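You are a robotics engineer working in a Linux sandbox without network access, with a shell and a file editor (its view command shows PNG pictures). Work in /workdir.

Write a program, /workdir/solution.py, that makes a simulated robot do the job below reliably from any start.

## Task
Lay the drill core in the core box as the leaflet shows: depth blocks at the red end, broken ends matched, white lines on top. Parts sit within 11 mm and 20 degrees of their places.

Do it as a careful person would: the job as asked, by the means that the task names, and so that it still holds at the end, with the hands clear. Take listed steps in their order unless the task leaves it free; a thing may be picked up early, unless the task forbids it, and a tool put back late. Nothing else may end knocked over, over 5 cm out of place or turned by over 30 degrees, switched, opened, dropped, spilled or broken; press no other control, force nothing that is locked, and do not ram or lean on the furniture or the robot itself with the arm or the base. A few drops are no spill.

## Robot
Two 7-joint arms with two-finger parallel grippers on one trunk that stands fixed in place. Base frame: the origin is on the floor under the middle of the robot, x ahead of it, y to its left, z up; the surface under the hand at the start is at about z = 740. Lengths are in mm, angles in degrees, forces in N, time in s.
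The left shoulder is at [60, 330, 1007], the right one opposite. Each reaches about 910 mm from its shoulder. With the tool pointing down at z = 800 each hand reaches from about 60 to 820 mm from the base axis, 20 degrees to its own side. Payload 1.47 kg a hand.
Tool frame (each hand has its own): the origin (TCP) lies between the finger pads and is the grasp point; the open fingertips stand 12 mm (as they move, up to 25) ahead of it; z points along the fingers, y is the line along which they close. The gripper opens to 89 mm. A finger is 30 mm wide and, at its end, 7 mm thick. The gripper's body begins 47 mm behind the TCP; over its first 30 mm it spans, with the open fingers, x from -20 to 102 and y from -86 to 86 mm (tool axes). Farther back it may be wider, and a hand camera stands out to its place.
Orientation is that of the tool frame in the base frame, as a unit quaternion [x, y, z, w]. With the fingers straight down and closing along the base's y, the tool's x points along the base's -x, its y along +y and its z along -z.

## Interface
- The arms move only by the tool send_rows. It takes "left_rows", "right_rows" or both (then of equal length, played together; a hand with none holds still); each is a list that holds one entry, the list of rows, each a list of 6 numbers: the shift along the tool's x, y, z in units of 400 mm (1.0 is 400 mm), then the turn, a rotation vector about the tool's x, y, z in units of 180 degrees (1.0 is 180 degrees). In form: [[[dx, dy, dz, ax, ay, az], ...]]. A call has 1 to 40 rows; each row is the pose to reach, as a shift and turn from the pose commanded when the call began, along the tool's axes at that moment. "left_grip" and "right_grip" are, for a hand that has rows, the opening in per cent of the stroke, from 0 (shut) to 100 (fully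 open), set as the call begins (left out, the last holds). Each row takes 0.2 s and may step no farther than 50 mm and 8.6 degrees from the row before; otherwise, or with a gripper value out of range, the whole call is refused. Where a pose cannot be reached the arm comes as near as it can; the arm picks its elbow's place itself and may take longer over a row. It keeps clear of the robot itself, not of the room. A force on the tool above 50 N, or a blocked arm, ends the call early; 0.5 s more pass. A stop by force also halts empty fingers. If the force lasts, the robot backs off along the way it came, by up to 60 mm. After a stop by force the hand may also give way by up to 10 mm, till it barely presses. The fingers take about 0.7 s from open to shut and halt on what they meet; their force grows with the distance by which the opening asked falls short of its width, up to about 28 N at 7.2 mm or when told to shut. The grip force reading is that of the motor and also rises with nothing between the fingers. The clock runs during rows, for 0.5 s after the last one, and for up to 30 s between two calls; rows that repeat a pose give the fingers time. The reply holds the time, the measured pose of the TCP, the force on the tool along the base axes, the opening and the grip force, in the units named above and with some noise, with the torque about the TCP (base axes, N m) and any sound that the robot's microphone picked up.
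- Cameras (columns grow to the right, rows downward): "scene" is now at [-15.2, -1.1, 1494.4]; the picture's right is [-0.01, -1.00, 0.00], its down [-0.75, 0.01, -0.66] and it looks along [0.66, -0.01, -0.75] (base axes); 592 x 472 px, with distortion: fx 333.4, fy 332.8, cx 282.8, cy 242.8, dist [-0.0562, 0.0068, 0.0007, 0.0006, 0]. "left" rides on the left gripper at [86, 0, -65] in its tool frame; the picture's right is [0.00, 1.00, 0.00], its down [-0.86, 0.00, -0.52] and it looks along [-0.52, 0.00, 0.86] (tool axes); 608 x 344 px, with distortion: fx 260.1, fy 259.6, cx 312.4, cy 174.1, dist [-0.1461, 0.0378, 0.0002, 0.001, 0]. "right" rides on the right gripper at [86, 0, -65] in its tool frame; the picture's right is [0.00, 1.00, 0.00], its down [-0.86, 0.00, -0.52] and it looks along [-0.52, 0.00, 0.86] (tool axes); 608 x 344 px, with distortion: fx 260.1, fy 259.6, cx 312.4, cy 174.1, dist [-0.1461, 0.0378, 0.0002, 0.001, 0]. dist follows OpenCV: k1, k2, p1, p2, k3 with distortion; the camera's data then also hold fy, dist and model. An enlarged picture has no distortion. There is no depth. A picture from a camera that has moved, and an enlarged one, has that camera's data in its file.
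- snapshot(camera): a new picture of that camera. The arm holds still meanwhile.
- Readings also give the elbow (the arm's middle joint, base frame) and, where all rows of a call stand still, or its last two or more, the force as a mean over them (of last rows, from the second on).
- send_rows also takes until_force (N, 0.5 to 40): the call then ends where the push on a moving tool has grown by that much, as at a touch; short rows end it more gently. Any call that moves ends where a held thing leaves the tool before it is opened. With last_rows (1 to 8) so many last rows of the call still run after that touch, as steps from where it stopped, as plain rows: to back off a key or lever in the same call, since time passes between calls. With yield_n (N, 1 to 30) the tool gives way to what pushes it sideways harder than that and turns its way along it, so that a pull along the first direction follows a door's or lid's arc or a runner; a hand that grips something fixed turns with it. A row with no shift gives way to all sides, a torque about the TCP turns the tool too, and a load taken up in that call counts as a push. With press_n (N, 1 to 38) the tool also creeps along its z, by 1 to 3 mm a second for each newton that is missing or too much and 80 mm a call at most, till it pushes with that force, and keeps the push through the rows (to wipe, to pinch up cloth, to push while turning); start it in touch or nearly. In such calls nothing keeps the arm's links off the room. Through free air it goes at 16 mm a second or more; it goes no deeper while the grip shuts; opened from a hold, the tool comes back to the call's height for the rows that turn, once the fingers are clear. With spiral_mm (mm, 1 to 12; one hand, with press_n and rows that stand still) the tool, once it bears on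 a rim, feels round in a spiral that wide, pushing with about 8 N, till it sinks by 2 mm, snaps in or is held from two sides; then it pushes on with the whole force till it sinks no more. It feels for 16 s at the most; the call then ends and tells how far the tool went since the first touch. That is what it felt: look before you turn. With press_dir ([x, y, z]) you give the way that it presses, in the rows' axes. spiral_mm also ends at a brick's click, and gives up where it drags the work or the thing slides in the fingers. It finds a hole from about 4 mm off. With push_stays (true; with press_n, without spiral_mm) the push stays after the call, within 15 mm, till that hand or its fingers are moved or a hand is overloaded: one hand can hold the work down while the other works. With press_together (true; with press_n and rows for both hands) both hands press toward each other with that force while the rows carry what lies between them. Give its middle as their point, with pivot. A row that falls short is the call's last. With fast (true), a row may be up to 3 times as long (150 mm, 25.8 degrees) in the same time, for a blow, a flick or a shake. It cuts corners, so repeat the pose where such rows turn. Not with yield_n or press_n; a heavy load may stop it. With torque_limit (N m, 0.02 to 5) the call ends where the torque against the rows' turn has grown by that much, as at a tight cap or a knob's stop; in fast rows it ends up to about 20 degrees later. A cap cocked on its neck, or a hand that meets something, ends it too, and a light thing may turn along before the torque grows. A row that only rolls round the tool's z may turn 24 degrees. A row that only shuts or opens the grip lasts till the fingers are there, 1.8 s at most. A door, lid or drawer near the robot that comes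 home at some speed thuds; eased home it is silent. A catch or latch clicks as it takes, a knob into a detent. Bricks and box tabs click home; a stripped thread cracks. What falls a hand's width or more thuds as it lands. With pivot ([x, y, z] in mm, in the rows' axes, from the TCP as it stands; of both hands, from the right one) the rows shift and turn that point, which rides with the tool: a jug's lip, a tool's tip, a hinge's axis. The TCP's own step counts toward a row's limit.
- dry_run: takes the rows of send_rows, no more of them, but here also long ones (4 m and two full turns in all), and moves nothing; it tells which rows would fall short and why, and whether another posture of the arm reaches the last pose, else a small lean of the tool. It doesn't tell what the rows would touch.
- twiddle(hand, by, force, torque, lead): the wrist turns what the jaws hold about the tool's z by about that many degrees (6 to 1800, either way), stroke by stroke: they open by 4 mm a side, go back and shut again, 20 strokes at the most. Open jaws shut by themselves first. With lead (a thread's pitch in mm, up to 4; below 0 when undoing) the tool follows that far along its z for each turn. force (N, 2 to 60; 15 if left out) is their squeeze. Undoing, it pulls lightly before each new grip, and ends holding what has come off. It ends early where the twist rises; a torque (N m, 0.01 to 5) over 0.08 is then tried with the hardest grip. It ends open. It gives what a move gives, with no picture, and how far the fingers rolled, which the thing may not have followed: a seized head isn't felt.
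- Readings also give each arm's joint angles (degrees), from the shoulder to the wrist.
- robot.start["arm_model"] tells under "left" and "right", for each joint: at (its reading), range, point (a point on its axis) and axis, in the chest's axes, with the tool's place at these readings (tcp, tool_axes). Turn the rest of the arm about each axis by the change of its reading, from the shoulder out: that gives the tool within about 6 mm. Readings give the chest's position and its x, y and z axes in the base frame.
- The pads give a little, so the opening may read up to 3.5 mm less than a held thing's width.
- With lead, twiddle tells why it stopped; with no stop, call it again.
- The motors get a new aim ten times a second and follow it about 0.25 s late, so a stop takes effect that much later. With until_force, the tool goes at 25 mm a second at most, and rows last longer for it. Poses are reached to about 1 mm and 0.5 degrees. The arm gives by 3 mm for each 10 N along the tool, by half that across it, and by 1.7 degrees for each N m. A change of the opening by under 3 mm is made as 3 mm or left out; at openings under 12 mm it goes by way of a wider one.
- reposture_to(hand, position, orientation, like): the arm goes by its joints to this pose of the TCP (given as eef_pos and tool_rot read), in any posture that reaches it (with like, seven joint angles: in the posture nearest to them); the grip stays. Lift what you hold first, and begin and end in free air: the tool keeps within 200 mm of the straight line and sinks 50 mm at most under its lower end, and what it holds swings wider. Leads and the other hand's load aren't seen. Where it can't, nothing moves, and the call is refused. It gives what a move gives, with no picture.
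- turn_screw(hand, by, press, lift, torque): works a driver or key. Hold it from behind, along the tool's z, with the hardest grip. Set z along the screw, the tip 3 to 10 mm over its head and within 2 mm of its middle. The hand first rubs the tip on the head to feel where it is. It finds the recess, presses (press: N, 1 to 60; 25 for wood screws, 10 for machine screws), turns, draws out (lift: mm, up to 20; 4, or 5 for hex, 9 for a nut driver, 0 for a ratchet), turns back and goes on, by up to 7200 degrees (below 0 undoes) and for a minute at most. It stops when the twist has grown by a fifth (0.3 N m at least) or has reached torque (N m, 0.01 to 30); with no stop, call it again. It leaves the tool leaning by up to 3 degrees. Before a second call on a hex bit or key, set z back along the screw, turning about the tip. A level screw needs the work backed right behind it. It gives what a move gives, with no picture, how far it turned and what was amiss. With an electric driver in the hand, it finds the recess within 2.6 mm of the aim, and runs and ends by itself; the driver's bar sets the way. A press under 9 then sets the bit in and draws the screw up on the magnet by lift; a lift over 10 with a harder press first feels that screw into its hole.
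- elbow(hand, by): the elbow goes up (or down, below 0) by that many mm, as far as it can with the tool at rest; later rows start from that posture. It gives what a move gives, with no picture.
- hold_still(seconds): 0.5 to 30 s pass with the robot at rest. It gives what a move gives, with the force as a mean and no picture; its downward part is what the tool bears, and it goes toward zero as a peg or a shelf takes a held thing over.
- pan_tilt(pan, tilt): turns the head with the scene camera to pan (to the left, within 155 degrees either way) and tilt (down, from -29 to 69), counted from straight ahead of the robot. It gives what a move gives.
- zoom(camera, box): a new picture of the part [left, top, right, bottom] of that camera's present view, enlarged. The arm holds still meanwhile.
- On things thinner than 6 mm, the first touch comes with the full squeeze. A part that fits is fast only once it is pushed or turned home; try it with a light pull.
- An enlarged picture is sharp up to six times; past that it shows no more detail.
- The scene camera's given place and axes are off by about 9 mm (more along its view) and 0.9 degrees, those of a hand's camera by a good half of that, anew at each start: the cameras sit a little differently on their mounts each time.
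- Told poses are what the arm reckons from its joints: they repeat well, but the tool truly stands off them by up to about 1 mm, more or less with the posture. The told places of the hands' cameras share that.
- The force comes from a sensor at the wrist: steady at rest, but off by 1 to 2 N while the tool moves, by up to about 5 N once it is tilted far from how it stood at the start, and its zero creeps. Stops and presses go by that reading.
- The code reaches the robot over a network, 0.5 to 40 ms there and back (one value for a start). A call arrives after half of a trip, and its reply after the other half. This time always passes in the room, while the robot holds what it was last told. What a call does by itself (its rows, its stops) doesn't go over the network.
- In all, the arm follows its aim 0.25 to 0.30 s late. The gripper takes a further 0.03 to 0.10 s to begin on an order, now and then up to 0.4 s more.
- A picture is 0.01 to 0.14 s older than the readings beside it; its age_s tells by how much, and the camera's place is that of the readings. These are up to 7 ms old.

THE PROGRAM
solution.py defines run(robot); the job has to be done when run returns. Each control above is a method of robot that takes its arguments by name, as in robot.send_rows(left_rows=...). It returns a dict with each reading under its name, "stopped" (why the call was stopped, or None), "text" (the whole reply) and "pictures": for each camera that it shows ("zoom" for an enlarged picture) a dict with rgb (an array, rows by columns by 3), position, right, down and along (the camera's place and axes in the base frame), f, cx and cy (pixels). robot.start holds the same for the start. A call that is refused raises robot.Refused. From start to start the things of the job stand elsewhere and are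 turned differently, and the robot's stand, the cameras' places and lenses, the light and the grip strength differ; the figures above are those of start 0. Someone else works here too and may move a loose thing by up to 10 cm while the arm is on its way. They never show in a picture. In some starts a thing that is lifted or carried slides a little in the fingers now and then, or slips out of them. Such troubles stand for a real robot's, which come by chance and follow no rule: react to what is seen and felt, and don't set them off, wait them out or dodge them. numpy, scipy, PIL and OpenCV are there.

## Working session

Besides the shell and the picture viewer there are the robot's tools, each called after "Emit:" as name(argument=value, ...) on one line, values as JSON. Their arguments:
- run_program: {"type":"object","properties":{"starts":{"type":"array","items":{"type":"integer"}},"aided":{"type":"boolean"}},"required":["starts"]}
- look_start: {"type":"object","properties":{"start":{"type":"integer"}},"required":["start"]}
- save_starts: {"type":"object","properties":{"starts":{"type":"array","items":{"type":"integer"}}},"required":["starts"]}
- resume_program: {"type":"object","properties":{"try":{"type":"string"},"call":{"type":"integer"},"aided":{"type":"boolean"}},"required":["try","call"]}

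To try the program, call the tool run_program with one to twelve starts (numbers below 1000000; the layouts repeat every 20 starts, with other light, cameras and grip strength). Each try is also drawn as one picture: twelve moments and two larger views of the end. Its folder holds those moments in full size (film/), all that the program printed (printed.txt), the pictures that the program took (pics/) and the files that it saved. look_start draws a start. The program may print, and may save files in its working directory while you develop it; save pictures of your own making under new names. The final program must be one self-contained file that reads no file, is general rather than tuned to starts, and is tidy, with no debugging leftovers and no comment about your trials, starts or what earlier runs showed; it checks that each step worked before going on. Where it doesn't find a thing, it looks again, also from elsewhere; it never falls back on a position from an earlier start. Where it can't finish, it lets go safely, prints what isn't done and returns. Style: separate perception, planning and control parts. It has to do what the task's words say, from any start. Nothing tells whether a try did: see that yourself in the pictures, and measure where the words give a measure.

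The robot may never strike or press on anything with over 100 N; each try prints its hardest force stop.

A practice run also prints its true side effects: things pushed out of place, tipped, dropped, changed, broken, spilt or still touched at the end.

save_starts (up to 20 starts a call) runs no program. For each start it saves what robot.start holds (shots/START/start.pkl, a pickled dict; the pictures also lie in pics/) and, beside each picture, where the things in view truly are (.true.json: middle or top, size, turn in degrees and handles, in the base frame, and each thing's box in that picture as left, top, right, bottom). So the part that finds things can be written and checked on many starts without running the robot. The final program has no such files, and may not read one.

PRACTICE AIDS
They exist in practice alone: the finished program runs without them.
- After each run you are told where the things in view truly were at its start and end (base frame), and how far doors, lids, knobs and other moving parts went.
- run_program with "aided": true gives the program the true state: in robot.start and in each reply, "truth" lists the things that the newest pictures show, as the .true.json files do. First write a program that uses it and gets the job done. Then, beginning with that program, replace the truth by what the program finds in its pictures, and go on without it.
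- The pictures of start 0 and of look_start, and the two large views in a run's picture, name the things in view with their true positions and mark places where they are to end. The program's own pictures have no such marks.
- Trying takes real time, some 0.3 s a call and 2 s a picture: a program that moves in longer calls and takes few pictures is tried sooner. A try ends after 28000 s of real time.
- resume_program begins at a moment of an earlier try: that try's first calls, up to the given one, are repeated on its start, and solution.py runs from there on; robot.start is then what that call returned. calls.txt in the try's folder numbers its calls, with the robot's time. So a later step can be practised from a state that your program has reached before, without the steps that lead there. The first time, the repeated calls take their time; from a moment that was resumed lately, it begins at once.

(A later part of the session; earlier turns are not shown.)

```bash
cd /workdir && cat src/b2_look.py src/c_plan.py
```

```text
# ======================================================================================
# Perception: the search for things by their colours
# ======================================================================================
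def tints(rgb):
    logs = np.log(rgb + 8.0)
    return np.stack([logs[..., 0] - logs[..., 1], logs[..., 1] - logs[..., 2], logs.mean(-1)], -1)


def grid(xs, ys, zs):
    return np.stack(np.meshgrid(xs, ys, zs), -1).reshape(-1, 3).astype(float)


def balance(pictures):
    """Take the camera's colour cast from the bare table in front of the robot."""
    bare = grid(np.arange(320, 480, 8), np.arange(-180, 181, 8), TABLE)
    seen = np.vstack([tints(sample(p.rgb, p.project(bare[p.shows(bare)]))) for p in pictures])
    seen = seen[(np.abs(seen[:, :2]).max(1) < 0.2) & (seen[:, 2] > 4.3)]
    if len(seen) > 20:
        pictures[0].camera.cast = np.median(seen[:, :2], 0)


def colour_map(picture, colour):
    """For each pixel, how likely it is of that colour rather than of the background's."""
    def likeness(name):
        mean, spread = np.float32(COLOURS[name])
        return np.exp(-0.5 * np.sum(((picture.maps["tints"] - mean) / spread) ** 2, -1))

    if not picture.maps:
        picture.maps["tints"] = (tints(cv2.GaussianBlur(picture.rgb, (0, 0), 1.1))
                                 - np.float32([*picture.camera.cast, 0]))
        picture.maps["background"] = {name: likeness(name) for name in ("table", "wood", "black")}
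    if colour not in picture.maps:
        rivals = sum(m for name, m in picture.maps["background"].items() if name != colour)
        likely = likeness(colour) / (likeness(colour) + rivals + 0.04)
        likely[[0, -1]] = likely[:, [0, -1]] = 0
        picture.maps[colour] = likely
    return picture.maps[colour]


# A patch of one colour on a thing: points on it and points just beside it, with their normals.
# Points on it count where they face the camera, those beside it where they lie past its flank.
Patch = namedtuple("Patch", "colour on on_normals beside beside_normals")


def flat_patch(colour, on, normal, beside):
    return Patch(colour, on, np.broadcast_to(normal, on.shape), beside, np.zeros(beside.shape))


def border(half_x, half_y, z):
    side = np.linspace(-0.9, 0.9, 7)
    return np.vstack([grid(side * half_x, (-half_y, half_y), z), grid((-half_x, half_x), side * half_y, z)])


BOX_SKIN = [flat_patch("wood", grid(np.linspace(-150, 172, 6), (-93, -31, 31, 93), DIVIDER), Z,
                       border(BOX_OUTER + 25, BOX_SIDE + 25, DIVIDER)),
            flat_patch("paint", grid(-174, np.linspace(-92, 92, 7), WALL), Z, border(BOX_OUTER + 25, BOX_SIDE + 25, 0))]
RACK_SKIN = [flat_patch("black", np.vstack([border(112, 88, RACK_TOP), grid((-70, 0, 70), (-35, 35), RACK_TOP)]), Z,
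                        border(135, 110, RACK_TOP))]
LEAFLET_TURN = np.array([LEAFLET_UP, Y, np.cross(LEAFLET_UP, Y)])
LEAFLET_SKIN = [flat_patch("paper", (border(142, 200, 0) + 152 * X) @ LEAFLET_TURN, LEAFLET_TURN[2],
                           (border(166, 226, 0) + 152 * X) @ LEAFLET_TURN)]


def skin_of(part):
    if part.is_block:
        cube = grid(*[(-1, -0.55, 0.55, 1)] * 3)
        faces, edges = (cube[(np.abs(cube) == 1).sum(1) == k] for k in (1, 2))
        return [Patch(part.colours[0], faces * BLOCK_HALF, np.trunc(faces),
                      edges * BLOCK_HALF + 4 * np.trunc(edges), unit(np.trunc(edges)))]
    skin, angles = [], np.radians(np.arange(22.5, 360, 45))
    for end, s in enumerate((-1, 1)):
        near, far = part.seam[0] + s * 5, s * (part.half[0] - 3 - 10 * abs(part.slopes[end]))
        on = on_mantle(np.linspace(near, far, 3)[:, None], angles).reshape(-1, 3)
        normals = unit(on * (0, 1, 1))
        past = on_mantle(s * (part.half[0] + 6 + RADIUS * abs(part.slopes[end])), angles[::2])
        skin.append(Patch(part.colours[end], on, normals, np.vstack([on + 6 * normals, past]),
                          np.vstack([normals, 0 * past])))
    return skin


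def colour_score(pictures, skin, places, turns, penalty=0.6):
    """How well the pictures' colours suit a thing at each of many poses, from 0 to 1."""
    def mean(picture, colour, points, weights):
        pixels = picture.project(places[:, None] + points @ turns.transpose(0, 2, 1))
        return np.sum(weights * sample(colour_map(picture, colour), pixels), 1) / (weights.sum(1) + 1e-3)

    score = np.zeros(len(places))
    for picture in pictures:
        view = np.einsum("nij,ni->nj", turns, unit(picture.eye - places))
        each = [mean(picture, p.colour, p.on, np.maximum(view @ p.on_normals.T - 0.2, 0))
                * (1 - penalty * mean(picture, p.colour, p.beside, np.exp(-(view @ p.beside_normals.T / 0.4) ** 2)))
                for p in skin]
        score += np.prod(each, 0) ** (1 / len(skin))
    return score / len(pictures)


def distinct(places, turns, scores, count, apart):
    """The best poses that lie apart or are turned differently."""
    chosen, scores = [], scores.copy()
    while len(chosen) < count and scores.max() > 0:
        k = scores.argmax()
        chosen.append(k)
        alike = np.einsum("nij,ij->n", turns, turns[k]) > 1 + 2 * np.cos(np.radians(32))
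        scores[alike & (np.linalg.norm(places - places[k], axis=1) < apart)] = 0
    return chosen


def search(pictures, skin, places, turns, spread, count):
    """The likeliest poses of a thing by colour: from a grid, then by steps within `spread`."""
    places, turns = np.repeat(places, len(turns), 0), np.tile(turns, (len(places), 1, 1))
    best = distinct(places, turns, colour_score(pictures, skin, places, turns), count, 3 * spread[0])
    places, turns, random = places[best], turns[best], np.random.default_rng(0)
    if not best:
        return []
    for scale in np.geomspace(1.0, 0.15, 7):
        steps = random.normal(size=(len(best), 50, 6)) * spread * scale
        steps[:, 0] = 0
        places = (places[:, None] + steps[..., :3]).reshape(-1, 3)
        places[:, 2] = np.maximum(places[:, 2], TABLE)
        turns = Rotation.from_rotvec(steps[..., 3:].reshape(-1, 3), True).as_matrix() @ np.repeat(turns, 50, 0)
        scores = colour_score(pictures, skin, places, turns)
        keep = scores.reshape(-1, 50).argmax(1) + 50 * np.arange(len(best))
        places, turns, scores = places[keep], turns[keep], scores[keep]
    return [(scores[k], Pose(places[k], turns[k])) for k in distinct(places, turns, scores, count, spread[0])]


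def yaws(start, stop, step):
    return np.array([turn(yaw * Z) for yaw in np.arange(start, stop, step)])


def find_fixture(pictures, skin, outline, xs, ys, turns):
    """The box, a rack or the leaflet: something large that stands on the table."""
    guesses = search(pictures, skin, grid(np.arange(*xs, 18), np.arange(*ys, 18), TABLE), turns, (9, 9, 0, 0, 0, 4), 8)
    fits = [fit(pictures, outline, pose, (10, 10, 3, 0.5, 0.5, 3), (10, 6, 3, 2))
            for score, pose in guesses if score > 0.25]
    best = max(fits, key=merit, default=None)
    return flat_pose(*best.pose.p[:2], TABLE, best.pose.yaw) if best and best.support > 0.3 else None


def find_box(pictures):
    return find_fixture(pictures, BOX_SKIN, box_outline, (420, 800), (-230, 230), yaws(0, 360, 12))


def find_rack(pictures, side):
    return find_fixture(pictures, RACK_SKIN, rack_outline, (380, 720), sorted((side * 220, side * 500)), yaws(0, 180, 10))


def find_leaflet(pictures):
    return find_fixture(pictures, LEAFLET_SKIN, leaflet_outline, (650, 980), (-200, 200), yaws(-30, 31, 6))


def merit(result):
    return result.count * (result.support - 0.4)


def hue_match(pictures, part, pose):
    return colour_score(pictures, skin_of(part), pose.p[None], pose.R[None], 0.0)[0]


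def find_part(pictures, part, middle, reach, blinds):
    """A part in any attitude, up to `reach` from a point of the table; None if it isn't seen."""
    steps = np.arange(-reach, reach + 1, 7.0)
    places = grid(middle[0] + steps, middle[1] + steps, TABLE + np.array([20.0, 32.0, 48.0, 64.0]))
    around = on_mantle(0, np.radians(np.arange(0, 360, 45)))[:, ::-1] * 0.7
    hint = sum(np.prod([sample(colour_map(p, c), p.project(places[:, None] + around)).mean(1) for c in part.colours], 0)
               for p in pictures)
    if part.is_block:
        turns = np.vstack([yaws(0, 180, 20) @ turn(90 * axis) for axis in (0 * Z, X, Y)])
    else:
        turns = np.vstack([yaws(0, 360, 20), [turn(90 * Y), turn(-90 * Y)]])
    guesses = search(pictures, skin_of(part), places[np.argsort(-hint)[:250]], turns, (4, 4, 4, 5, 5, 8), 10)
    fits = []
    for score, pose in guesses:
        if score < max(0.15, 0.6 * guesses[0][0]):
            break
        for roll in (0,) if part.is_block else range(0, 360, 30):
            start = pose if part.is_block else upright(pose) @ Pose(R=turn(roll * X))
            result = fit(pictures, outline_of(part), start, (6, 6, 6, 12, 8, 8), (10, 6, 3, 2), blinds)
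            if result.count > 25 and hue_match(pictures, part, result.pose) > 0.6 * score:
                fits.append(result)
                if result.support > 0.85 and not part.is_block and result.count > 100:
                    return result
    best = max(fits, key=merit, default=None)
    return best if best and best.support > 0.5 else None


def upright(pose):
    """The pose rolled about its x until its z points up as far as it can."""
    return pose @ Pose(R=turn(np.degrees(np.arctan2(-pose.R[2, 1], pose.R[2, 2])) * X))


# ======================================================================================
# Planning
# ======================================================================================
SIDES = {"left": 1, "right": -1}
SHOULDER = {"left": np.array([60.0, 330.0, 1007.0]), "right": np.array([60.0, -330.0, 1007.0])}
WRIST_BACK, WRIST_OFFSET, ARM_LENGTH = 246.8, 76.0, 638.0
HOVER = 68.0            # from a resting place up to where the hand looks and travels
ROOM_TO_GRASP, ROOM_TO_RELEASE = 22.0, 8.0

Transfer = namedtuple("Transfer", "cost side grasp width target final")


class World:
    """What is known about the table."""

    def __init__(self):
        self.rows = make_rows()
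        self.parts = [part for row in self.rows for part in row]
        self.box = self.leaflet = None
        self.racks = []

    def obstacles(self, but=None):
        found = box_solids(self.box) + self.racks + [self.leaflet]
        found += [part_solid(p, p.pose) for p in self.parts if p is not but and p.pose is not None]
        return [s for s in found if s is not None]


def surface_points(solids, spacing):
    points = []
    for s in solids:
        grid = np.stack(np.meshgrid(*[np.linspace(-1, 1, int(2 * h / spacing) + 2) for h in s.half]), -1)
        points.append(s.pose @ (grid[np.abs(grid).max(-1) == 1] * s.half))
    return np.vstack(points)


HAND_BODY = surface_points([solid(Pose(), (-20, -62, -47), (20, 62, -77)),
                            solid(Pose(), (62, -22, -47), (104, 22, -90)),
                            solid(Pose(), (-42, -62, -77), (42, 62, -150)),
                            solid(Pose(), (-55, -55, -150), (55, 55, -290))], 20.0)
FINGER_POINTS = {}


def clearance(points, obstacles):
    low, high = points.min(0), points.max(0)
    middle, size = (low + high) / 2, np.linalg.norm(high - low) / 2
    least = low[2] - TABLE
    for s in obstacles:
        if s.distance(middle) - size < least:
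            least = min(least, s.distance(points).min())
    return least


def finger_clearance(tool, opening, obstacles):
    key = round(opening)
    if key not in FINGER_POINTS:
        FINGER_POINTS[key] = surface_points(finger_solids(Pose(), key), 8.0)
    return clearance(tool @ FINGER_POINTS[key], obstacles)


def body_clearance(tool, obstacles):
    return clearance(tool @ HAND_BODY, obstacles)


def wrist_roll(side, tool):
    """The hand's heading from the way out of the shoulder; the last joint ends near 180."""
    wrist = tool.p - WRIST_BACK * tool.R[:, 2]
    return wrap(hand_angles(tool.R)[0] - azimuth(wrist - SHOULDER[side]))


def spare_reach(side, tool):
    """By how much the arm could reach farther; below zero the pose is out of reach."""
    way = (tool.p - WRIST_BACK * tool.R[:, 2] - SHOULDER[side]) @ tool.R
    stretch = np.hypot(np.hypot(way[0], way[1]) - WRIST_OFFSET, way[2])
    return min(ARM_LENGTH - stretch, stretch - 200.0, 3 * (158.0 - abs(wrist_roll(side, tool))))


def sweep(side, start, end, step=34.0, swing=7.5):
    """Poses from one to another, easing in and out, turning the way that the wrist allows."""
    a, b = hand_angles(start.R), hand_angles(end.R)
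    change = wrist_roll(side, end) - wrist_roll(side, start)
    b[0] = a[0] + change + wrap(b[0] - a[0] - change)
    size = max(np.linalg.norm(end.p - start.p) / step, np.abs(b - a).sum() / swing)
    count = max(1, int(np.ceil(size + min(size, 1.0) - 1e-6)))
    pace = np.ones(count)
    pace[[0, -1]] = 0.5
    return [Pose(start.p + f * (end.p - start.p), hand_axes(*(a + f * (b - a))))
            for f in np.cumsum(pace) / pace.sum()]


def plan_path(world, side, start, end):
    """A way through free air that stays in reach and off the leaflet."""
    level = max(start.p[2], end.p[2])
    turning = np.array([520.0, SIDES[side] * 250.0, level])
    routes = ([], [Pose(start.p, end.R)], [Pose(end.p, start.R)],
              [Pose(turning, start.R), Pose(turning, end.R)])
    best = None
    for route in routes:
        stops = [start] + route + [end]
        path = [pose for a, b in zip(stops, stops[1:]) for pose in sweep(side, a, b)]
        spare = min(min(spare_reach(side, pose) for pose in path), leaflet_room(world, path) - 15.0)
        if spare >= min(0.0, spare_reach(side, start), spare_reach(side, end),
                        leaflet_room(world, [start, end]) - 15.0) - 2.0:
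            return path
        if best is None or spare > best[0]:
            best = spare, path
    return best[1]


def leaflet_room(world, poses):
    if world.leaflet is None:
        return np.inf
    return min(world.leaflet.distance(pose @ HAND_BODY).min() for pose in poses)


def hand_at(corner, heading, tilt, lean, width):
    """The tool's pose that puts the lowest edge of the fingertips at a point."""
    R = hand_axes(heading, tilt, lean)
    return Pose(corner - R @ (np.array([-FINGER_HALF * np.sign(tilt), 0, fingertip(width)])), R)


def piece_grasps(part):
    """Grasps across the middle of a piece: (cost, tool pose, width)."""
    axis = part.pose.R[:, 0]
    for way, tilt in itertools.product((1, -1), (0, 10, 20, 28)):
        heading = azimuth(way * axis)
        back = np.interp(tilt, (0, 10, 20, 28), (0, 12, 7, 4))
        corner = part.pose.p - way * back * axis - PIECE_DEPTH * Z
        yield tilt, hand_at(corner, heading, tilt, 0, 2 * REST), 2 * REST


def block_grasps(part):
    """Grasps across a block: (cost, tool pose, width)."""
    R, half = part.pose.R, part.half
    up = int(np.abs(R[2]).argmax())
    for across in {0, 1, 2} - {up}:
        along = 3 - up - across
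        for way, tilt, shift in itertools.product((1, -1), (0, 10, 20, 30, 40), (0, -6, 6)):
            forward = way * R[:, along]
            back = np.interp(tilt, (0, 10, 40), (0, 14, 6))
            corner = part.pose.p + (shift - back) * forward - 2.0 * Z
            yield tilt + abs(shift), hand_at(corner, azimuth(forward), tilt, 0, 2 * half[across]), 2 * half[across]


PIECE_DEPTH = 3.5


def stance_cost(side, tool, opening, obstacles, rests_on_box=False):
    """What it costs to stand the hand here and above here; None if it can't be done."""
    spare = min(spare_reach(side, tool), spare_reach(side, tool.shifted(HOVER * Z)))
    if spare < 0:
        return None
    room = min(finger_clearance(tool.shifted(4.5 * Z if rests_on_box else 0 * Z), opening, obstacles),
               body_clearance(tool, obstacles) - 8.0,
               body_clearance(tool.shifted(HOVER * Z), obstacles) - 8.0)
    if room < 0.5:
        return None
    return max(0.0, 20.0 - spare) * 0.6 + max(0.0, 3.0 - room) * 2.0


def transfers(world, part, start, target, final):
    """All ways to bring a part from one resting pose to another with one grasp."""
    obstacles = world.obstacles(but=part)
    seen, part.pose = part.pose, start
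    grasps = list(block_grasps(part) if part.is_block else piece_grasps(part))
    part.pose = seen
    for (cost, tool, width), side in itertools.product(grasps, SIDES):
        grasp = start.inv @ tool
        if min(spare_reach(side, tool), spare_reach(side, target @ grasp)) < 0:
            continue
        take = stance_cost(side, tool, width + ROOM_TO_GRASP, obstacles)
        if take is None:
            continue
        leave = stance_cost(side, target @ grasp, width + ROOM_TO_RELEASE, obstacles, final)
        if leave is not None:
            swing = abs(wrist_roll(side, tool) - wrist_roll(side, target @ grasp))
            yield Transfer(cost + take + leave + 0.01 * swing, side, grasp, width, target, final)


def plan_transfer(world, part):
    """The best next move for a part: into its place, else to a free spot for a new grasp."""
    goal = world.box @ part.place
    direct = list(transfers(world, part, part.pose, goal, True))
    if direct:
        return min(direct, key=lambda t: t.cost)
    for spot in free_spots(world, part):
        relays = []
        for yaw in (0, -45, 45, 90, -90, 180):
            rest = flat_pose(spot[0], spot[1], TABLE + part.half[2], world.box.yaw + yaw)
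            there = min(transfers(world, part, part.pose, rest, False), key=lambda t: t.cost, default=None)
            if there is not None and any(True for _ in transfers(world, part, rest, goal, True)):
                relays.append(there._replace(cost=there.cost + abs(yaw) * 0.05))
        if relays:
            return min(relays, key=lambda t: t.cost)
    return None


def free_spots(world, part):
    obstacles = world.obstacles(but=part)
    for x, y in ((400, 0), (390, -90), (390, 90), (360, 0), (350, -160), (350, 160)):
        if min(s.distance(np.array([x, y, TABLE + 5.0])) for s in obstacles) > 70:
            yield x, y


def seat(world, part):
    """Where a part is let down and where it is then slid to, in the box frame."""
    row = next(r for r in world.rows if part in r)
    k = row.index(part)
    y = part.place.p[1]
    low, high = -BOX_INNER + part.half[0], BOX_INNER - part.half[0]
    for other in row:
        if other is not part and other.laid is not None:
            way = 1 if row.index(other) < k else -1
            slope = other.slopes[way > 0]
            end = other.laid @ (way * other.half[0] * X)
            x = end[0] + slope * (y - end[1]) + way * part.half[0]
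            low, high = (max(low, x), high) if way > 0 else (low, min(high, x))
    room = high - low
    rest = low + min(room / 2, 1.0 if k < len(row) - 1 else 2.5)
    entry = max(rest, low + min(room / 2, 5.0))
    return part.place.shifted((entry - part.place.p[0]) * X), part.place.shifted((rest - part.place.p[0]) * X)


def joint_guess(side, tool):
    """Joint angles near those of the elbow-up posture for a pose."""
    way = tool.p - SHOULDER[side]
    return [-SIDES[side] * azimuth(way) - 10.0, 10.0, 10.0, 110.0, 0.0, 70.0, SIDES[side] * wrist_roll(side, tool)]


def view_pose(target, heading, tilt, distance):
    """The tool's pose from which the hand's camera looks at a point."""
    R = hand_axes(heading, tilt)
    return Pose(target - R @ (CAMERA_PLACE + distance * CAMERA_VIEW), R)


def park_pose(side):
    return Pose((440.0, SIDES[side] * 610.0, 900.0), hand_axes(0.0))
```

```bash
cd /workdir && cat src/d_ctrl.py dev/aided_job.py dev/survey_job.py dev/logger.py
```

```text
# ======================================================================================
# Control
# ======================================================================================
class Arm:
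    """One arm: its readings and its moves."""

    def __init__(self, robot, side):
        self.robot, self.side = robot, side
        self.read(robot.start)
        self.aim = self.pose

    def read(self, reply):
        self.pose = Pose(reply[self.side + "_eef_pos"],
                         Rotation.from_quat(reply[self.side + "_tool_rot"]).as_matrix())
        self.opening = reply[self.side + "_gripper_width"]
        self.stopped = reply["stopped"]

    def is_at(self, pose):
        return np.linalg.norm(self.pose.p - pose.p) < 3.0 and angle_between(self.pose.R, pose.R) < 2.0

    def follow(self, path, opening=None, **options):
        """Go along poses; True if the last one was reached."""
        path = list(path)
        while path:
            count = 1
            while count < min(len(path), 40) and angle_between(self.aim.R, path[count].R) < 165.0:
                count += 1
            stretch, path = path[:count], path[count:]
            rows = [np.r_[step.p / 400.0, turn_vector(step.R) / 180.0].tolist()
                    for step in (self.aim.inv @ pose for pose in stretch)]
            orders = {self.side + "_rows": [rows]}
            if opening is not None:
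                orders[self.side + "_grip"] = float(np.clip(100.0 * opening / STROKE, 0, 100))
            self.read(self.robot.send_rows(**orders, **options))
            if self.stopped or not self.is_at(stretch[-1]):
                self.aim = self.pose
                return False
            self.aim = stretch[-1]
        return True

    def move(self, goal, opening=None, step=34.0):
        return self.follow(sweep(self.side, self.aim, goal, step) + [goal], opening)

    def feel(self, legs, force):
        """Go to each (pose, step) in turn; True if nothing was touched."""
        path = []
        for pose, step in legs:
            path += sweep(self.side, path[-1] if path else self.aim, pose, step, 2.0)
        return self.follow(path, until_force=force)

    def grip(self, opening):
        self.follow([self.aim], opening)

    def settle(self):
        """Take the pose at rest as the one from which the next rows count."""
        self.read(self.robot.hold_still(seconds=0.5))
        self.aim = self.pose

    def reposture(self, goal):
        self.read(self.robot.reposture_to(hand=self.side, position=goal.p.tolist(),
                                          orientation=Rotation.from_matrix(goal.R).as_quat().tolist(),
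                                          like=joint_guess(self.side, goal)))
        self.aim = goal if self.is_at(goal) else self.pose


SIZES = [None,72,100,87,85,None,92,71,101,71,None,74,95,81,97]
def true_pose(part, t):
    pose = flat_pose(*t["centre"], t["yaw"])
    if not part.is_block:
        if abs(t["centre"][2]-764)<1: pose.p[2]=763.5
        pose = pose @ Pose(X*RADIUS*(abs(part.slopes[0])-abs(part.slopes[1]))/2)
    return pose
def update(world, reply):
    out = {}
    for t in reply.get("truth", []):
        if t["name"] == "core box":
            b = flat_pose(t["centre"][0], t["centre"][1], TABLE, t["yaw"])
            if world.box is not None and np.linalg.norm(b.p-world.box.p) > 0.5: print("   BOX MOVED", world.box.p, b.p, b.yaw)
            world.box = b; continue
        c = [p for p, s in zip(world.parts, SIZES) if (t["name"].split()[0] == p.colours[0] if p.is_block else (t["name"] == "core piece" and abs(s - t["size"][0]) < .6))]
        if not c: print("   UNKNOWN", t); continue
        if len(c) > 1:
            if c[0].pose is None or c[1].pose is None: c = [c[0] if t["yaw"] < 0 else c[1]]
            else:
                still = [p for p in c if np.linalg.norm(p.pose.p - t["centre"]) < 8]
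                c = still[:1] or ([world.current] if world.current in c else [min(c, key=lambda p: np.linalg.norm(p.pose.p - t["centre"]))])
        p = c[0]; new = true_pose(p, t); out[p] = t
        if p.pose is not None and p is not world.held and (np.linalg.norm(new.p-p.pose.p) > 1.9 or t["tilt"] != p.tilt): print("   MOVED", p.name, p.pose.p.round(), t)
        p.pose = new; p.tilt = t["tilt"]
    return out
def fmt(P): return "%s %s" % (P.p.round(1), turn_vector(P.R).round(1))
def run(robot):
    world = World(); world.held = world.current = None
    update(world, robot.start)
    world.leaflet = solid(Pose((780,0,TABLE), turn(30*Y)), (0,-215,0), (10,215,304))
    arms = {s: Arm(robot, s) for s in SIDES}
    for s, a in arms.items():
        a.reposture(Pose((480, SIDES[s]*400, 1000), hand_axes(-SIDES[s]*90))); a.move(park_pose(s))
    def look(side):
        return update(world, robot.snapshot(camera=side))
    look("scene")
    def travel(a, goal, opening=None):
        return a.follow(plan_path(world, a.side, a.aim, goal) + [goal], opening)
    for s, a in arms.items():
        sg = SIDES[s]
        for heading, tilt, off, d in ((-90,31,60,270),(0,20,0,270),(90,0,0,250),(-90,0,140,220)):
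            R = hand_axes(sg*heading, tilt)
            tgt = world.box.p + [-20, sg*off, 25]
            travel(a, Pose(tgt - R @ (CAMERA_PLACE + d*CAMERA_VIEW), R)); a.aim = a.pose; look(s)
        R = hand_axes(-sg*90, 20)
        travel(a, Pose(np.array([560, sg*360, 765]) - R @ (CAMERA_PLACE + 290*CAMERA_VIEW), R)); look(s)
        travel(a, park_pose(s))
    last = None
    global PIECE_DEPTH
    PIECE_DEPTH = 4.0
    for part in world.parts:
        world.current = part
        for attempt in range(5):
            plan = plan_transfer(world, part)
            if plan is None: print("NO PLAN", part.name); break
            a = arms[plan.side]
            if last is not None and last is not a: travel(last, park_pose(last.side))
            last = a
            tool = part.pose @ plan.grasp
            print(part.name, plan.side, "final" if plan.final else "RELAY", "angles", hand_angles(tool.R).round(), "cost %.0f" % plan.cost, "call", robot._n)
            before = part.pose
            travel(a, tool.shifted(HOVER*Z), plan.width + ROOM_TO_GRASP)
            a.aim = a.pose
            look(a.side)
            if np.linalg.norm(before.p - part.pose.p) > 3: continue
            a.follow(sweep(a.side, a.aim, tool.shifted(30*Z)))
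            if not a.feel([(tool, 5.0)], 5.0):
                print("   touched on the way down", a.pose.p - tool.p, a.stopped); a.move(tool.shifted(HOVER*Z)); look("scene"); continue
            a.grip(0); w = a.opening; world.held = part
            nominal = plan.grasp.inv
            ok = a.move(tool.shifted(HOVER*Z), step=20)
            t = look(a.side).get(part); d = nominal.inv @ a.pose.inv @ part.pose
            if np.linalg.norm(d.p) > 1.7 or a.stopped or not t or t["tilt"] > 1: print("   lifted", w, a.opening, a.stopped, "in hand", fmt(d), t and t["tilt"])
            if a.opening > 15:
                if plan.final: entry, rest = (world.box @ p for p in seat(world, part))
                else: entry = rest = plan.target
                ok = travel(a, (entry @ plan.grasp).shifted(HOVER*Z)); stopped = a.stopped; a.aim = a.pose
                t = look(a.side).get(part); d = nominal.inv @ a.pose.inv @ part.pose
                if np.linalg.norm(d.p) > 1.7 or stopped or not t or t["tilt"] > 1: print("   carried", a.opening, stopped, "in hand", fmt(d), t and t["tilt"])
            if a.opening < 15:
                world.held = None
                a.grip(60); at = a.pose.p; travel(a, park_pose(a.side)); t = look("scene").get(part); print("   LOST", at, t)
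                if t is None or t["tilt"] > 5: break
                continue
            grasp = plan.grasp
            d = (nominal.inv @ a.pose.inv @ part.pose).p
            if np.linalg.norm(d) > 2: grasp = Pose(-d) @ grasp
            if plan.final: entry, rest = (world.box @ p for p in seat(world, part))
            a.move((entry @ grasp).shifted(46*Z))
            free = a.feel([((entry @ grasp).shifted(9*Z), 5.0), ((rest @ grasp).shifted(7*Z), 2.5), ((rest @ grasp).shifted(-4*Z), 1.5)], 3.0)
            down = (free, (a.pose.p - (rest @ grasp).p).round(1), robot.last[a.side+"_wrist_force"], a.opening)
            if not part.is_block: a.grip(plan.width + 2.2)
            w1 = a.opening
            a.grip(plan.width + ROOM_TO_RELEASE); down += (w1, a.opening)
            a.move(a.aim.shifted(HOVER*Z), step=20)
            t = look(a.side).get(part); world.held = None
            print("   down", *down, "laid", fmt(rest.inv @ part.pose), t and t["tilt"])
            if plan.final:
                part.laid = world.box.inv @ part.pose; break
    travel(last, park_pose(last.side)); look("scene")
    robot.zoom(camera="scene", box=[190,150,390,320])
    print("END", [(int(np.linalg.norm(((world.box @ p.place).inv @ p.pose).p)), p.tilt) for p in world.parts])
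def run(robot):
    world = World(); arms = {s: Arm(robot, s) for s in SIDES}; cams = {k: Camera() for k in ("scene", "left", "right")}
    def q(a): return np.round(robot.last[a.side + "_joint angles"]).astype(int).tolist()
    for s, a in arms.items():
        a.reposture(Pose((520, SIDES[s]*420, 980), hand_axes(0))); q0 = q(a); a.move(park_pose(s)); print(s, q0, q(a))
    r = robot.pan_tilt(pan=0, tilt=52); print(list(r.get("pictures", {})))
    wide = Picture(robot.snapshot(camera="scene")["pictures"]["scene"], cams["scene"]); balance([wide])
    world.box = find_box([wide]); world.leaflet = solid(find_leaflet([wide]) @ Pose(R=turn(30*Y)), (0,-212,0), (130,212,304))
    racks = [find_rack([wide], k) for k in (1, -1)]
    def zoom(middle, reach):
        px = wide.project(grid(middle[0] + np.array([-reach, reach]), middle[1] + np.array([-reach, reach]), (TABLE, TABLE + 50)))
        box = np.r_[np.maximum(px.min(0), 0), np.minimum(px.max(0), wide.size)]
        return Picture(robot.zoom(camera="scene", box=box.round().astype(int).tolist())["pictures"]["zoom"], cams["scene"])
    def hand(a):
        return Picture(robot.snapshot(camera=a.side)["pictures"][a.side], cams[a.side], finger_solids(a.pose, a.opening + 5, 1.5))
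    def travel(a, goal, opening=None):
        return a.follow(plan_path(world, a.side, a.aim, goal) + [goal], opening)
    zoom(world.box.p, 190)
    for rack in racks: zoom(rack.p + [80, 0, 0], 230)
    for (s, a), rack in zip(arms.items(), racks):
        sg = SIDES[s]
        for heading, tilt, off, d in ((-90,0,140,220),(-90,31,60,270),(0,20,0,270),(90,0,0,250)):
            travel(a, view_pose(world.box.p + [-20, sg*off, 25], sg*heading, tilt, d)); hand(a); print(q(a), end=" ")
        travel(a, view_pose(rack.p + [70, 0, 25], -sg*90, 25, 300)); hand(a); print(q(a))
        travel(a, view_pose(rack.p + [60, 0, 25], 0, 20, 300)); hand(a); print(q(a))
        for k in range(2):
            for goal in (Pose((560, sg*330, 850), hand_axes(90)), Pose((690, sg*20, 860), hand_axes(-90)), Pose((540, -sg*50, 860), hand_axes(-sg*90)), Pose((560, sg*400, 850), hand_axes(-90))):
                travel(a, goal)
            print("loop", q(a), robot.last[s + "_elbow"], robot.last["time_s"])
        try:
            p0 = a.pose.p; a.read(robot.elbow(hand=s, by=150)); print("elbow", q(a), robot.last[s + "_elbow"], a.pose.p - p0, robot.last["time_s"], robot.last["text"][:200].replace("\n", "|"))
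        except robot.Refused as e: print(e)
        a.aim = a.pose; travel(a, park_pose(s)); print("park", q(a))
    print("END")


class _Logged:
    def __init__(self, robot):
        import pickle
        self._r, self.start, self.Refused = robot, robot.start, robot.Refused
        self._f = open("log.pkl", "wb"); self._n = 0
        self._put("start", {}, robot.start)
    def _put(self, name, kw, reply):
        import pickle
        r = dict(reply)
        if "pictures" in r:
            r["pictures"] = {k: {a: b for a, b in v.items() if a != "rgb"} for k, v in r["pictures"].items()}
        pickle.dump((name, kw, r), self._f); self._f.flush()
    def __getattr__(self, name):
        def call(**kw):
            self._n += 1
            try:
                r = getattr(self._r, name)(**kw)
            except self.Refused as e:
                print("   [%d] REFUSED" % self._n, name, e); self._put(name, kw, {"refused": str(e)}); raise
            self._put(name, kw, r)
            if "left_eef_pos" in r: self.last = r
            extra = [l for l in r["text"].split("\n") if any(w in l for w in ("out of reach", "sound", "left the", "blocked", "microphone", "slid", "backed"))]
            if extra: print("   [%d] %s" % (self._n, " | ".join(extra)))
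            return r
        return call


_run = run
def run(robot):
    import contextlib
    with open("out.txt", "w", buffering=1) as f, contextlib.redirect_stdout(f):
        try: _run(_Logged(robot))
        except Exception:
            import traceback; print(traceback.format_exc().strip())
    print(open("out.txt").read().split("\n")[-2][:300])
```

```bash
cd /workdir && cat dev/data.py dev/truth.py dev/t_parts.py dev/t_fit.py dev/mont.py dev/kin.py; ls runs runs/010_start8 runs/010_start8/pics; cat runs/010_start8/out.txt; cat runs/010_start8/calls.txt | head -60
```

```text
import pickle, glob, os, sys, json, time
import numpy as np, cv2
sys.path.insert(0,'/workdir/dev')
from mont import mont
np.set_printoptions(precision=2,suppress=True,linewidth=190)
def load_src(*names):
    g={}
    exec(compile(''.join(open('/workdir/src/'+n).read() for n in names),'src','exec'),g)
    return g
def log(d):
    f=open(d+'/log.pkl','rb'); out=[]
    while True:
        try: out.append(pickle.load(f))
        except Exception: return out
def shots(d):
    """one dict per picture: n, cam, data (no rgb), file, readings, truth"""
    last=None; out=[]
    for n,(name,kw,r) in enumerate(log(d)):
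        if 'left_eef_pos' in r: last=r
        if name in('snapshot','zoom') and 'pictures' in r:
            k=list(r['pictures'])[0]
            out.append(dict(n=n,cam=kw['camera'],key=k,data=r['pictures'][k],file='%s/pics/%03d_%s.png'%(d,n,k),read=last,truth=r.get('truth',[])))
    fs=[f for f in sorted(glob.glob(d+'/pics/*.png'),key=lambda f:int(os.path.basename(f).split('_')[0])) if not os.path.basename(f).startswith('000')]
    for s,f in zip(out,fs):
        assert f.endswith(s['key']+'.png'),(f,s['key']); s['file']=f
    return out[:len(fs)]
def rgb(s): return cv2.imread(s['file'])[:,:,::-1]
from data import *
SRC=('a_head.py','b1_edges.py')+tuple(n for n in ('b2_look.py',) if os.path.exists('/workdir/src/'+n))
globals().update(load_src(*SRC))
SIZES = [None,72,100,87,85,None,92,71,101,71,None,74,95,81,97]
PARTS=[p for r in make_rows() for p in r]
def true_pose(part, t):
    pose = flat_pose(*t["centre"], t["yaw"])
    if not part.is_block:
        if abs(t["centre"][2]-764)<.5: pose.p[2]=763.5
        if abs(t["centre"][2]-769.5)<.6: pose.p[2]=769.4
        pose = pose @ Pose(X*RADIUS*(abs(part.slopes[0])-abs(part.slopes[1]))/2)
    return pose
def replay(d):
    known={}; tilt={}; box=None
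    def update(truth):
        nonlocal box
        seen=set()
        for t in truth:
            if t['name']=='core box': box=flat_pose(*t['centre'][:2],TABLE,t['yaw']); continue
            c=[p for p,s in zip(PARTS,SIZES) if (t['name'].split()[0]==p.colours[0] if p.is_block else (t['name']=='core piece' and abs(s-t['size'][0])<.6))]
            if len(c)>1:
                if c[0] not in known or c[1] not in known: c=[c[0] if t['yaw']<0 else c[1]]
                else:
                    still=[p for p in c if np.linalg.norm(known[p].p-t['centre'])<8]
                    laid0=np.linalg.norm((box@c[0].place).p-known[c[0]].p)<15
                    c=still[:1] or [c[1] if laid0 else c[0]]
            known[c[0]]=true_pose(c[0],t); tilt[c[0]]=t['tilt']; seen.add(c[0])
        return seen
    update(log(d)[0][2]['truth'])
    for s in shots(d):
        s['seen']=update(s['truth']); s['poses']=dict(known); s['tilt']=dict(tilt); s['box']=box
        yield s
def tool(s): 
    r=s['read']; return Pose(r[s['cam']+'_eef_pos'],Rotation.from_quat(r[s['cam']+'_tool_rot']).as_matrix()), r[s['cam']+'_gripper_width']
CAL=pickle.load(open('/workdir/dev/cal.pkl','rb'))
def cameras(d):
    cams={k:Camera() for k in('left','right','scene')}
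    for k in('left','right'): cams[k].mount=Pose(*CAL[d,k][:2])
    return cams
def pic(s,cams):
    return Picture(dict(s['data'],rgb=rgb(s)),cams[s['cam']],finger_solids(tool(s)[0],tool(s)[1]+5,1.5) if s['cam']!='scene' else ())
RUNS=sorted(glob.glob('runs/00[678]_start*'))
def draw(P,items,scale=2,blinds=()):
    im=cv2.resize(P.rgb[:,:,::-1].astype(np.uint8),None,fx=scale,fy=scale,interpolation=cv2.INTER_CUBIC)
    for outline,pose in items:
        o=outline(pose.inv@P.eye); pts=pose@o.points; sh=P.shows(pts,blinds)
        for uv,k in zip(P.project(pts),sh):
            if P.frames(uv): cv2.circle(im,tuple(int(round(a)) for a in (uv+.5)*scale-.5),1,(0,255,0) if k else (255,0,0),-1)
    return im
def phase(s):
    """target part and phase of a hand shot"""
    if s['cam']=='scene': return None,None
    T,w=tool(s)
    p=min(s['poses'],key=lambda p:np.linalg.norm((s['poses'][p].p-T.p)*[1,1,.3]))
    q=T.inv@s['poses'][p].p
    if np.linalg.norm((s['poses'][p].p-T.p)[:2])>25 or p not in s['seen']: return None,None
    return p,('held' if w<38 and np.linalg.norm(q)<50 else 'laid' if w<50 else 'hover')
from truth import *
R=[];bad=[]
for d in RUNS:
    cams=cameras(d); S=list(replay(d)); t0=time.time()
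    for side,sg in(('left',1),('right',-1)):
        ss=[s for s in S if s['cam']==side]; balance([pic(s,cams) for s in ss[:4]]); s=ss[4]; P=pic(s,cams)
        for p in PARTS:
            T=s['poses'][p]; here=T.p[1]*sg>0
            f=find_part([P],p,(640,sg*360),260,[])
            if not here:
                if f: print(d,side,'FALSE',p.name,f.pose.p,f.support,f.count); bad.append((P,p,f))
                continue
            if f is None: print(d,'MISS',p.name,P.shows(T.p[None])); bad.append((P,p,Fit(T,0,0))); continue
            e=T.inv@f.pose; a=angle_between(np.eye(3),e.R)
            if p.is_block: a=min(angle_between(turn(180*v),e.R) for v in(0*Z,X,Y,Z))
            R.append(np.r_[p.is_block,f.pose.p-T.p,a,f.support,f.count,hue_match([P],p,f.pose)])
            if np.linalg.norm(e.p)>9 or a>10: print(d,'OFF',p.name,R[-1]); bad.append((P,p,f))
print(time.time()-t0)
R=np.array(R)
for k in(0,1): r=R[R[:,0]==k]; print(len(r),r.mean(0),r.std(0),r.min(0))
ims=[]
for P,p,f in bad[:16]:
    im=draw(P,[(outline_of(p),f.pose)],3); u,v=(P.project(f.pose.p)*3).astype(int); im=cv2.copyMakeBorder(im,200,200,200,200,0)[max(v,0):v+400,max(u,0):u+400].copy(); cv2.putText(im,p.name,(5,20),0,.6,(0,255,255),2); ims.append(im)
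if ims: mont(ims,4,'v/a.png')
from truth import *
import collections
rng=np.random.default_rng(1); R=collections.defaultdict(list); bad=[]
for d in RUNS:
    cams=cameras(d)
    for s in list(replay(d))[11:]:
        p,ph=phase(s)
        if p is None or s['tilt'][p]>1: continue
        P=pic(s,cams); T=s['poses'][p]
        blinds=box_solids(s['box']) if ph=='laid' else []
        off=rng.uniform(-1,1,6)*{'hover':[4,4,0,5,0,4],'held':[2,.5,3,5,1,1],'laid':[3,2,0,5,0,1]}[ph]
        sp={'hover':(6,6,.7,8,.5,5),'held':(3,.7,4,8,3,1),'laid':(4,2,.7,10,1,2)}[ph]
        if p.is_block and ph!='held': off[3]=0; sp=sp[:3]+(.5,)+sp[4:]
        if p.is_block and ph=='held': off[3]=0; sp=sp[:3]+(1,)+sp[4:]
        f=fit([P],outline_of(p),T@nudge(off),sp,(8,5,3,2),blinds)
        e=T.inv@f.pose; r=np.r_[e.p,turn_vector(e.R),f.support,f.count]
        R[ph,p.is_block].append(r)
        if np.linalg.norm(e.p)>3.3 or np.abs(r[3:6]).max()>7: bad.append((d,s['n'],ph,p.name,r,P,f.pose,p,blinds))
for k,v in sorted(R.items()):
    v=np.array(v); print(k,len(v),'mean',v.mean(0),'\n      sd',v.std(0),'min support',np.sort(v[:,6])[:4])
for b in bad[:30]: print(b[:5])
ims=[draw(b[5],[(outline_of(b[7]),b[6])],2,b[8])[150:,400:850] for b in bad[:12]]
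if ims: mont(ims,4,'v/a.png')
import sys, cv2, numpy as np
def mont(ims, cols, out=None, scale=1.0):
    ims=[cv2.imread(i) if isinstance(i,str) else i for i in ims]
    ims=[cv2.resize(i,None,fx=scale,fy=scale,interpolation=cv2.INTER_AREA if scale<1 else cv2.INTER_CUBIC) if scale!=1 else i for i in ims]
    ims=[cv2.cvtColor(i,cv2.COLOR_GRAY2BGR) if i.ndim==2 else i for i in ims]
    h=max(i.shape[0] for i in ims); w=max(i.shape[1] for i in ims)
    rows=(len(ims)+cols-1)//cols
    M=np.zeros((rows*h,cols*w,3),np.uint8)
    for k,i in enumerate(ims):
        M[k//cols*h:k//cols*h+i.shape[0],k%cols*w:k%cols*w+i.shape[1]]=i
    if out: cv2.imwrite(out,M)
    return M
if __name__=='__main__':
    mont(sys.argv[4:],int(sys.argv[2]),sys.argv[1],float(sys.argv[3]))
import numpy as np, pickle
from scipy.spatial.transform import Rotation as Rot
class Kin:
    def __init__(s,start,side):
        m=start['arm_model'][side]; C=np.array(start['chest axes']).T; c=np.array(start['chest position'])
        s.sign=1 if side=='left' else -1
        s.q0=np.array(m['at']); s.rng=np.array(m['range'])
        s.pt=np.array(m['point'])@C.T+c; s.ax=np.array(m['axis'])@C.T; s.ax/=np.linalg.norm(s.ax,axis=1)[:,None]
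        s.p=C@np.array(m['tcp'])+c; s.R=Rot.from_matrix(C@np.array(m['tool_axes']).T).as_matrix()
    def fk(s,q,full=False):
        Rs=Rot.from_rotvec(s.ax*np.radians(np.array(q)-s.q0)[:,None]).as_matrix()
        R=np.eye(3); t=np.zeros(3); P=[];A=[]
        for i in range(7):
            P.append(R@s.pt[i]+t); A.append(R@s.ax[i])
            t=t+R@(s.pt[i]-Rs[i]@s.pt[i]); R=R@Rs[i]
        if full: return R@s.p+t,R@s.R,np.array(P),np.array(A)
        return R@s.p+t,R@s.R
    def ik(s,p,R,j3=20):
        d=np.array(p)-s.pt[0]; az=np.degrees(np.arctan2(d[1],d[0]))
        q=np.array([-s.sign*az-j3,30,j3,90,0,80,0.])
        R0=s.fk(q)[1]; ax=s.fk(q,True)[3][6]
        q[6]=np.degrees(np.arctan2(np.cross(R0[:,0],R[:,0])@ax,R0[:,0]@R[:,0]))
        free=[0,1,3,4,5,6]
        for it in range(60):
            pp,RR,P,A=s.fk(q,True)
            e=np.r_[p-pp,300*Rot.from_matrix(R@RR.T).as_rotvec()]
            if np.linalg.norm(e)<0.1: break
            J=np.c_[np.cross(A,pp-P),300*A].T[:,free]
            dq=np.degrees(np.linalg.solve(J.T@J+100*np.eye(6),J.T@e)); dq*=min(1,15/abs(dq).max())
            q[free]+=dq; q[3]=max(q[3],25)
        q[6]=(q[6]+180)%360-180
        return q,np.linalg.norm(e)
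runs:
002_start0
003_start0
004_start0
005_start0
006_start0
007_start1
007_start3
007_start5
007_start7
008_start10
008_start12
008_start13
008_start15
008_start16
008_start17
008_start18
008_start19
008_start2
008_start6
010_start8

runs/010_start8:
calls.txt
film
film.png
log.pkl
out.txt
pics
printed.txt
solution.py

runs/010_start8/pics:
000_left.json
000_left.png
000_right.json
000_right.png
000_scene.json
000_scene.png
008_scene.json
008_scene.png
009_zoom.json
009_zoom.png
010_zoom.json
010_zoom.png
011_zoom.json
011_zoom.png
013_left.json
013_left.png
016_left.json
016_left.png
018_left.json
018_left.png
021_left.json
021_left.png
025_left.json
025_left.png
027_left.json
027_left.png
049_right.json
049_right.png
051_right.json
051_right.png
054_right.json
054_right.png
056_right.json
056_right.png
060_right.json
060_right.png
062_right.json
062_right.png
left [3, 0, -14, 115, 0, 65, -11] [-11, 6, -26, 122, 3, 53, -39]
right [-10, 0, -1, 115, 0, 65, -11] [-22, 5, -14, 123, 2, 52, -38]
[]
[19, 20, 7, 104, -3, 56, -64] [3, 14, 14, 111, 35, 51, -94] [39, 17, -1, 106, -18, 43, 49] [42, 25, -13, 93, 6, 62, 116] [13, 8, -28, 110, 29, 73, -116]
[7, -12, -8, 136, -2, 35, 1]
loop [-26, 16, 18, 118, -7, 47, -93] [181.9, 370.1, 1274.9] 54.3
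loop [-38, 18, 31, 118, -12, 48, -89] [181.0, 389.0, 1273.2] 72.7
   [34] left hand out of reach, approached as far as the arm can: row 1
elbow [-38, 18, 31, 118, -12, 48, -89] [181.0, 389.0, 1273.2] [ 0.   0.1 -0.1] 73.6 time_s: 73.6|left_eef_pos: [560.1, 400.2, 850.0]|left_tool_rot: [0.707, -0.707, 0.0, 0.001]|left_wrist_force: [0.2, 0.0, 0.1]|left_moment: [-0.02, 0.02, 0.0]|left_gripper_width: 88.8|left_finger_force
park [-49, 5, 12, 123, -1, 52, -36]
[4, 20, 20, 106, -8, 56, -62] [-13, 14, 29, 112, 31, 51, -94] [23, 15, 14, 109, -22, 42, 50] [26, 22, 4, 96, -2, 61, 119] [-18, 21, 3, 92, 24, 76, -113]
[-5, 1, 1, 122, 2, 36, -6]
loop [8, 16, -17, 118, 6, 47, 77] [188.1, -327.0, 1276.1] 124.9
loop [8, 16, -17, 118, 6, 47, 78] [188.0, -326.8, 1275.9] 150.3
   [64] right hand out of reach, approached as far as the arm can: row 1
elbow [8, 16, -17, 118, 6, 47, 78] [188.0, -326.8, 1275.9] [0.  0.3 0.2] 151.2 time_s: 151.2|left_eef_pos: [439.7, 609.7, 900.1]|left_tool_rot: [1.0, 0.002, 0.002, 0.001]|left_wrist_force: [0.2, -0.1, -0.1]|left_moment: [0.01, 0.03, 0.0]|left_gripper_width: 88.8|left_finger_forc
park [-15, 5, -22, 123, 2, 52, -38]
END
1 3.5 s reposture_to
2 5.9 s send_rows
3 9.1 s reposture_to
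4 11.5 s send_rows
5 12.5 s pan_tilt
6 12.6 s snapshot
7 13.2 s zoom
8 13.2 s zoom
9 13.3 s zoom
10 17.5 s send_rows
11 17.5 s snapshot
12 19.5 s send_rows
13 19.5 s snapshot
14 23.3 s send_rows
15 23.3 s snapshot
16 27.3 s send_rows
17 27.4 s snapshot
18 33.1 s send_rows
19 34.5 s send_rows
20 34.6 s snapshot
21 38.1 s send_rows
22 38.2 s snapshot
23 42.2 s send_rows
24 47.1 s send_rows
25 48.5 s send_rows
26 50.5 s send_rows
27 54.3 s send_rows
28 59.2 s send_rows
29 60.6 s send_rows
30 65.6 s send_rows
31 67.0 s send_rows
32 68.9 s send_rows
33 72.7 s send_rows
34 73.6 s elbow
35 77.1 s send_rows
36 81.1 s send_rows
37 81.2 s snapshot
38 83.1 s send_rows
39 83.2 s snapshot
40 87.0 s send_rows
41 87.0 s snapshot
42 91.0 s send_rows
43 91.0 s snapshot
44 96.9 s send_rows
45 98.3 s send_rows
46 98.3 s snapshot
47 101.9 s send_rows
48 101.9 s snapshot
49 105.9 s send_rows
50 110.9 s send_rows
51 112.2 s send_rows
52 117.2 s send_rows
53 118.6 s send_rows
54 123.6 s send_rows
55 124.9 s send_rows
56 129.9 s send_rows
57 131.3 s send_rows
58 136.2 s send_rows
59 137.6 s send_rows
60 142.6 s send_rows
```

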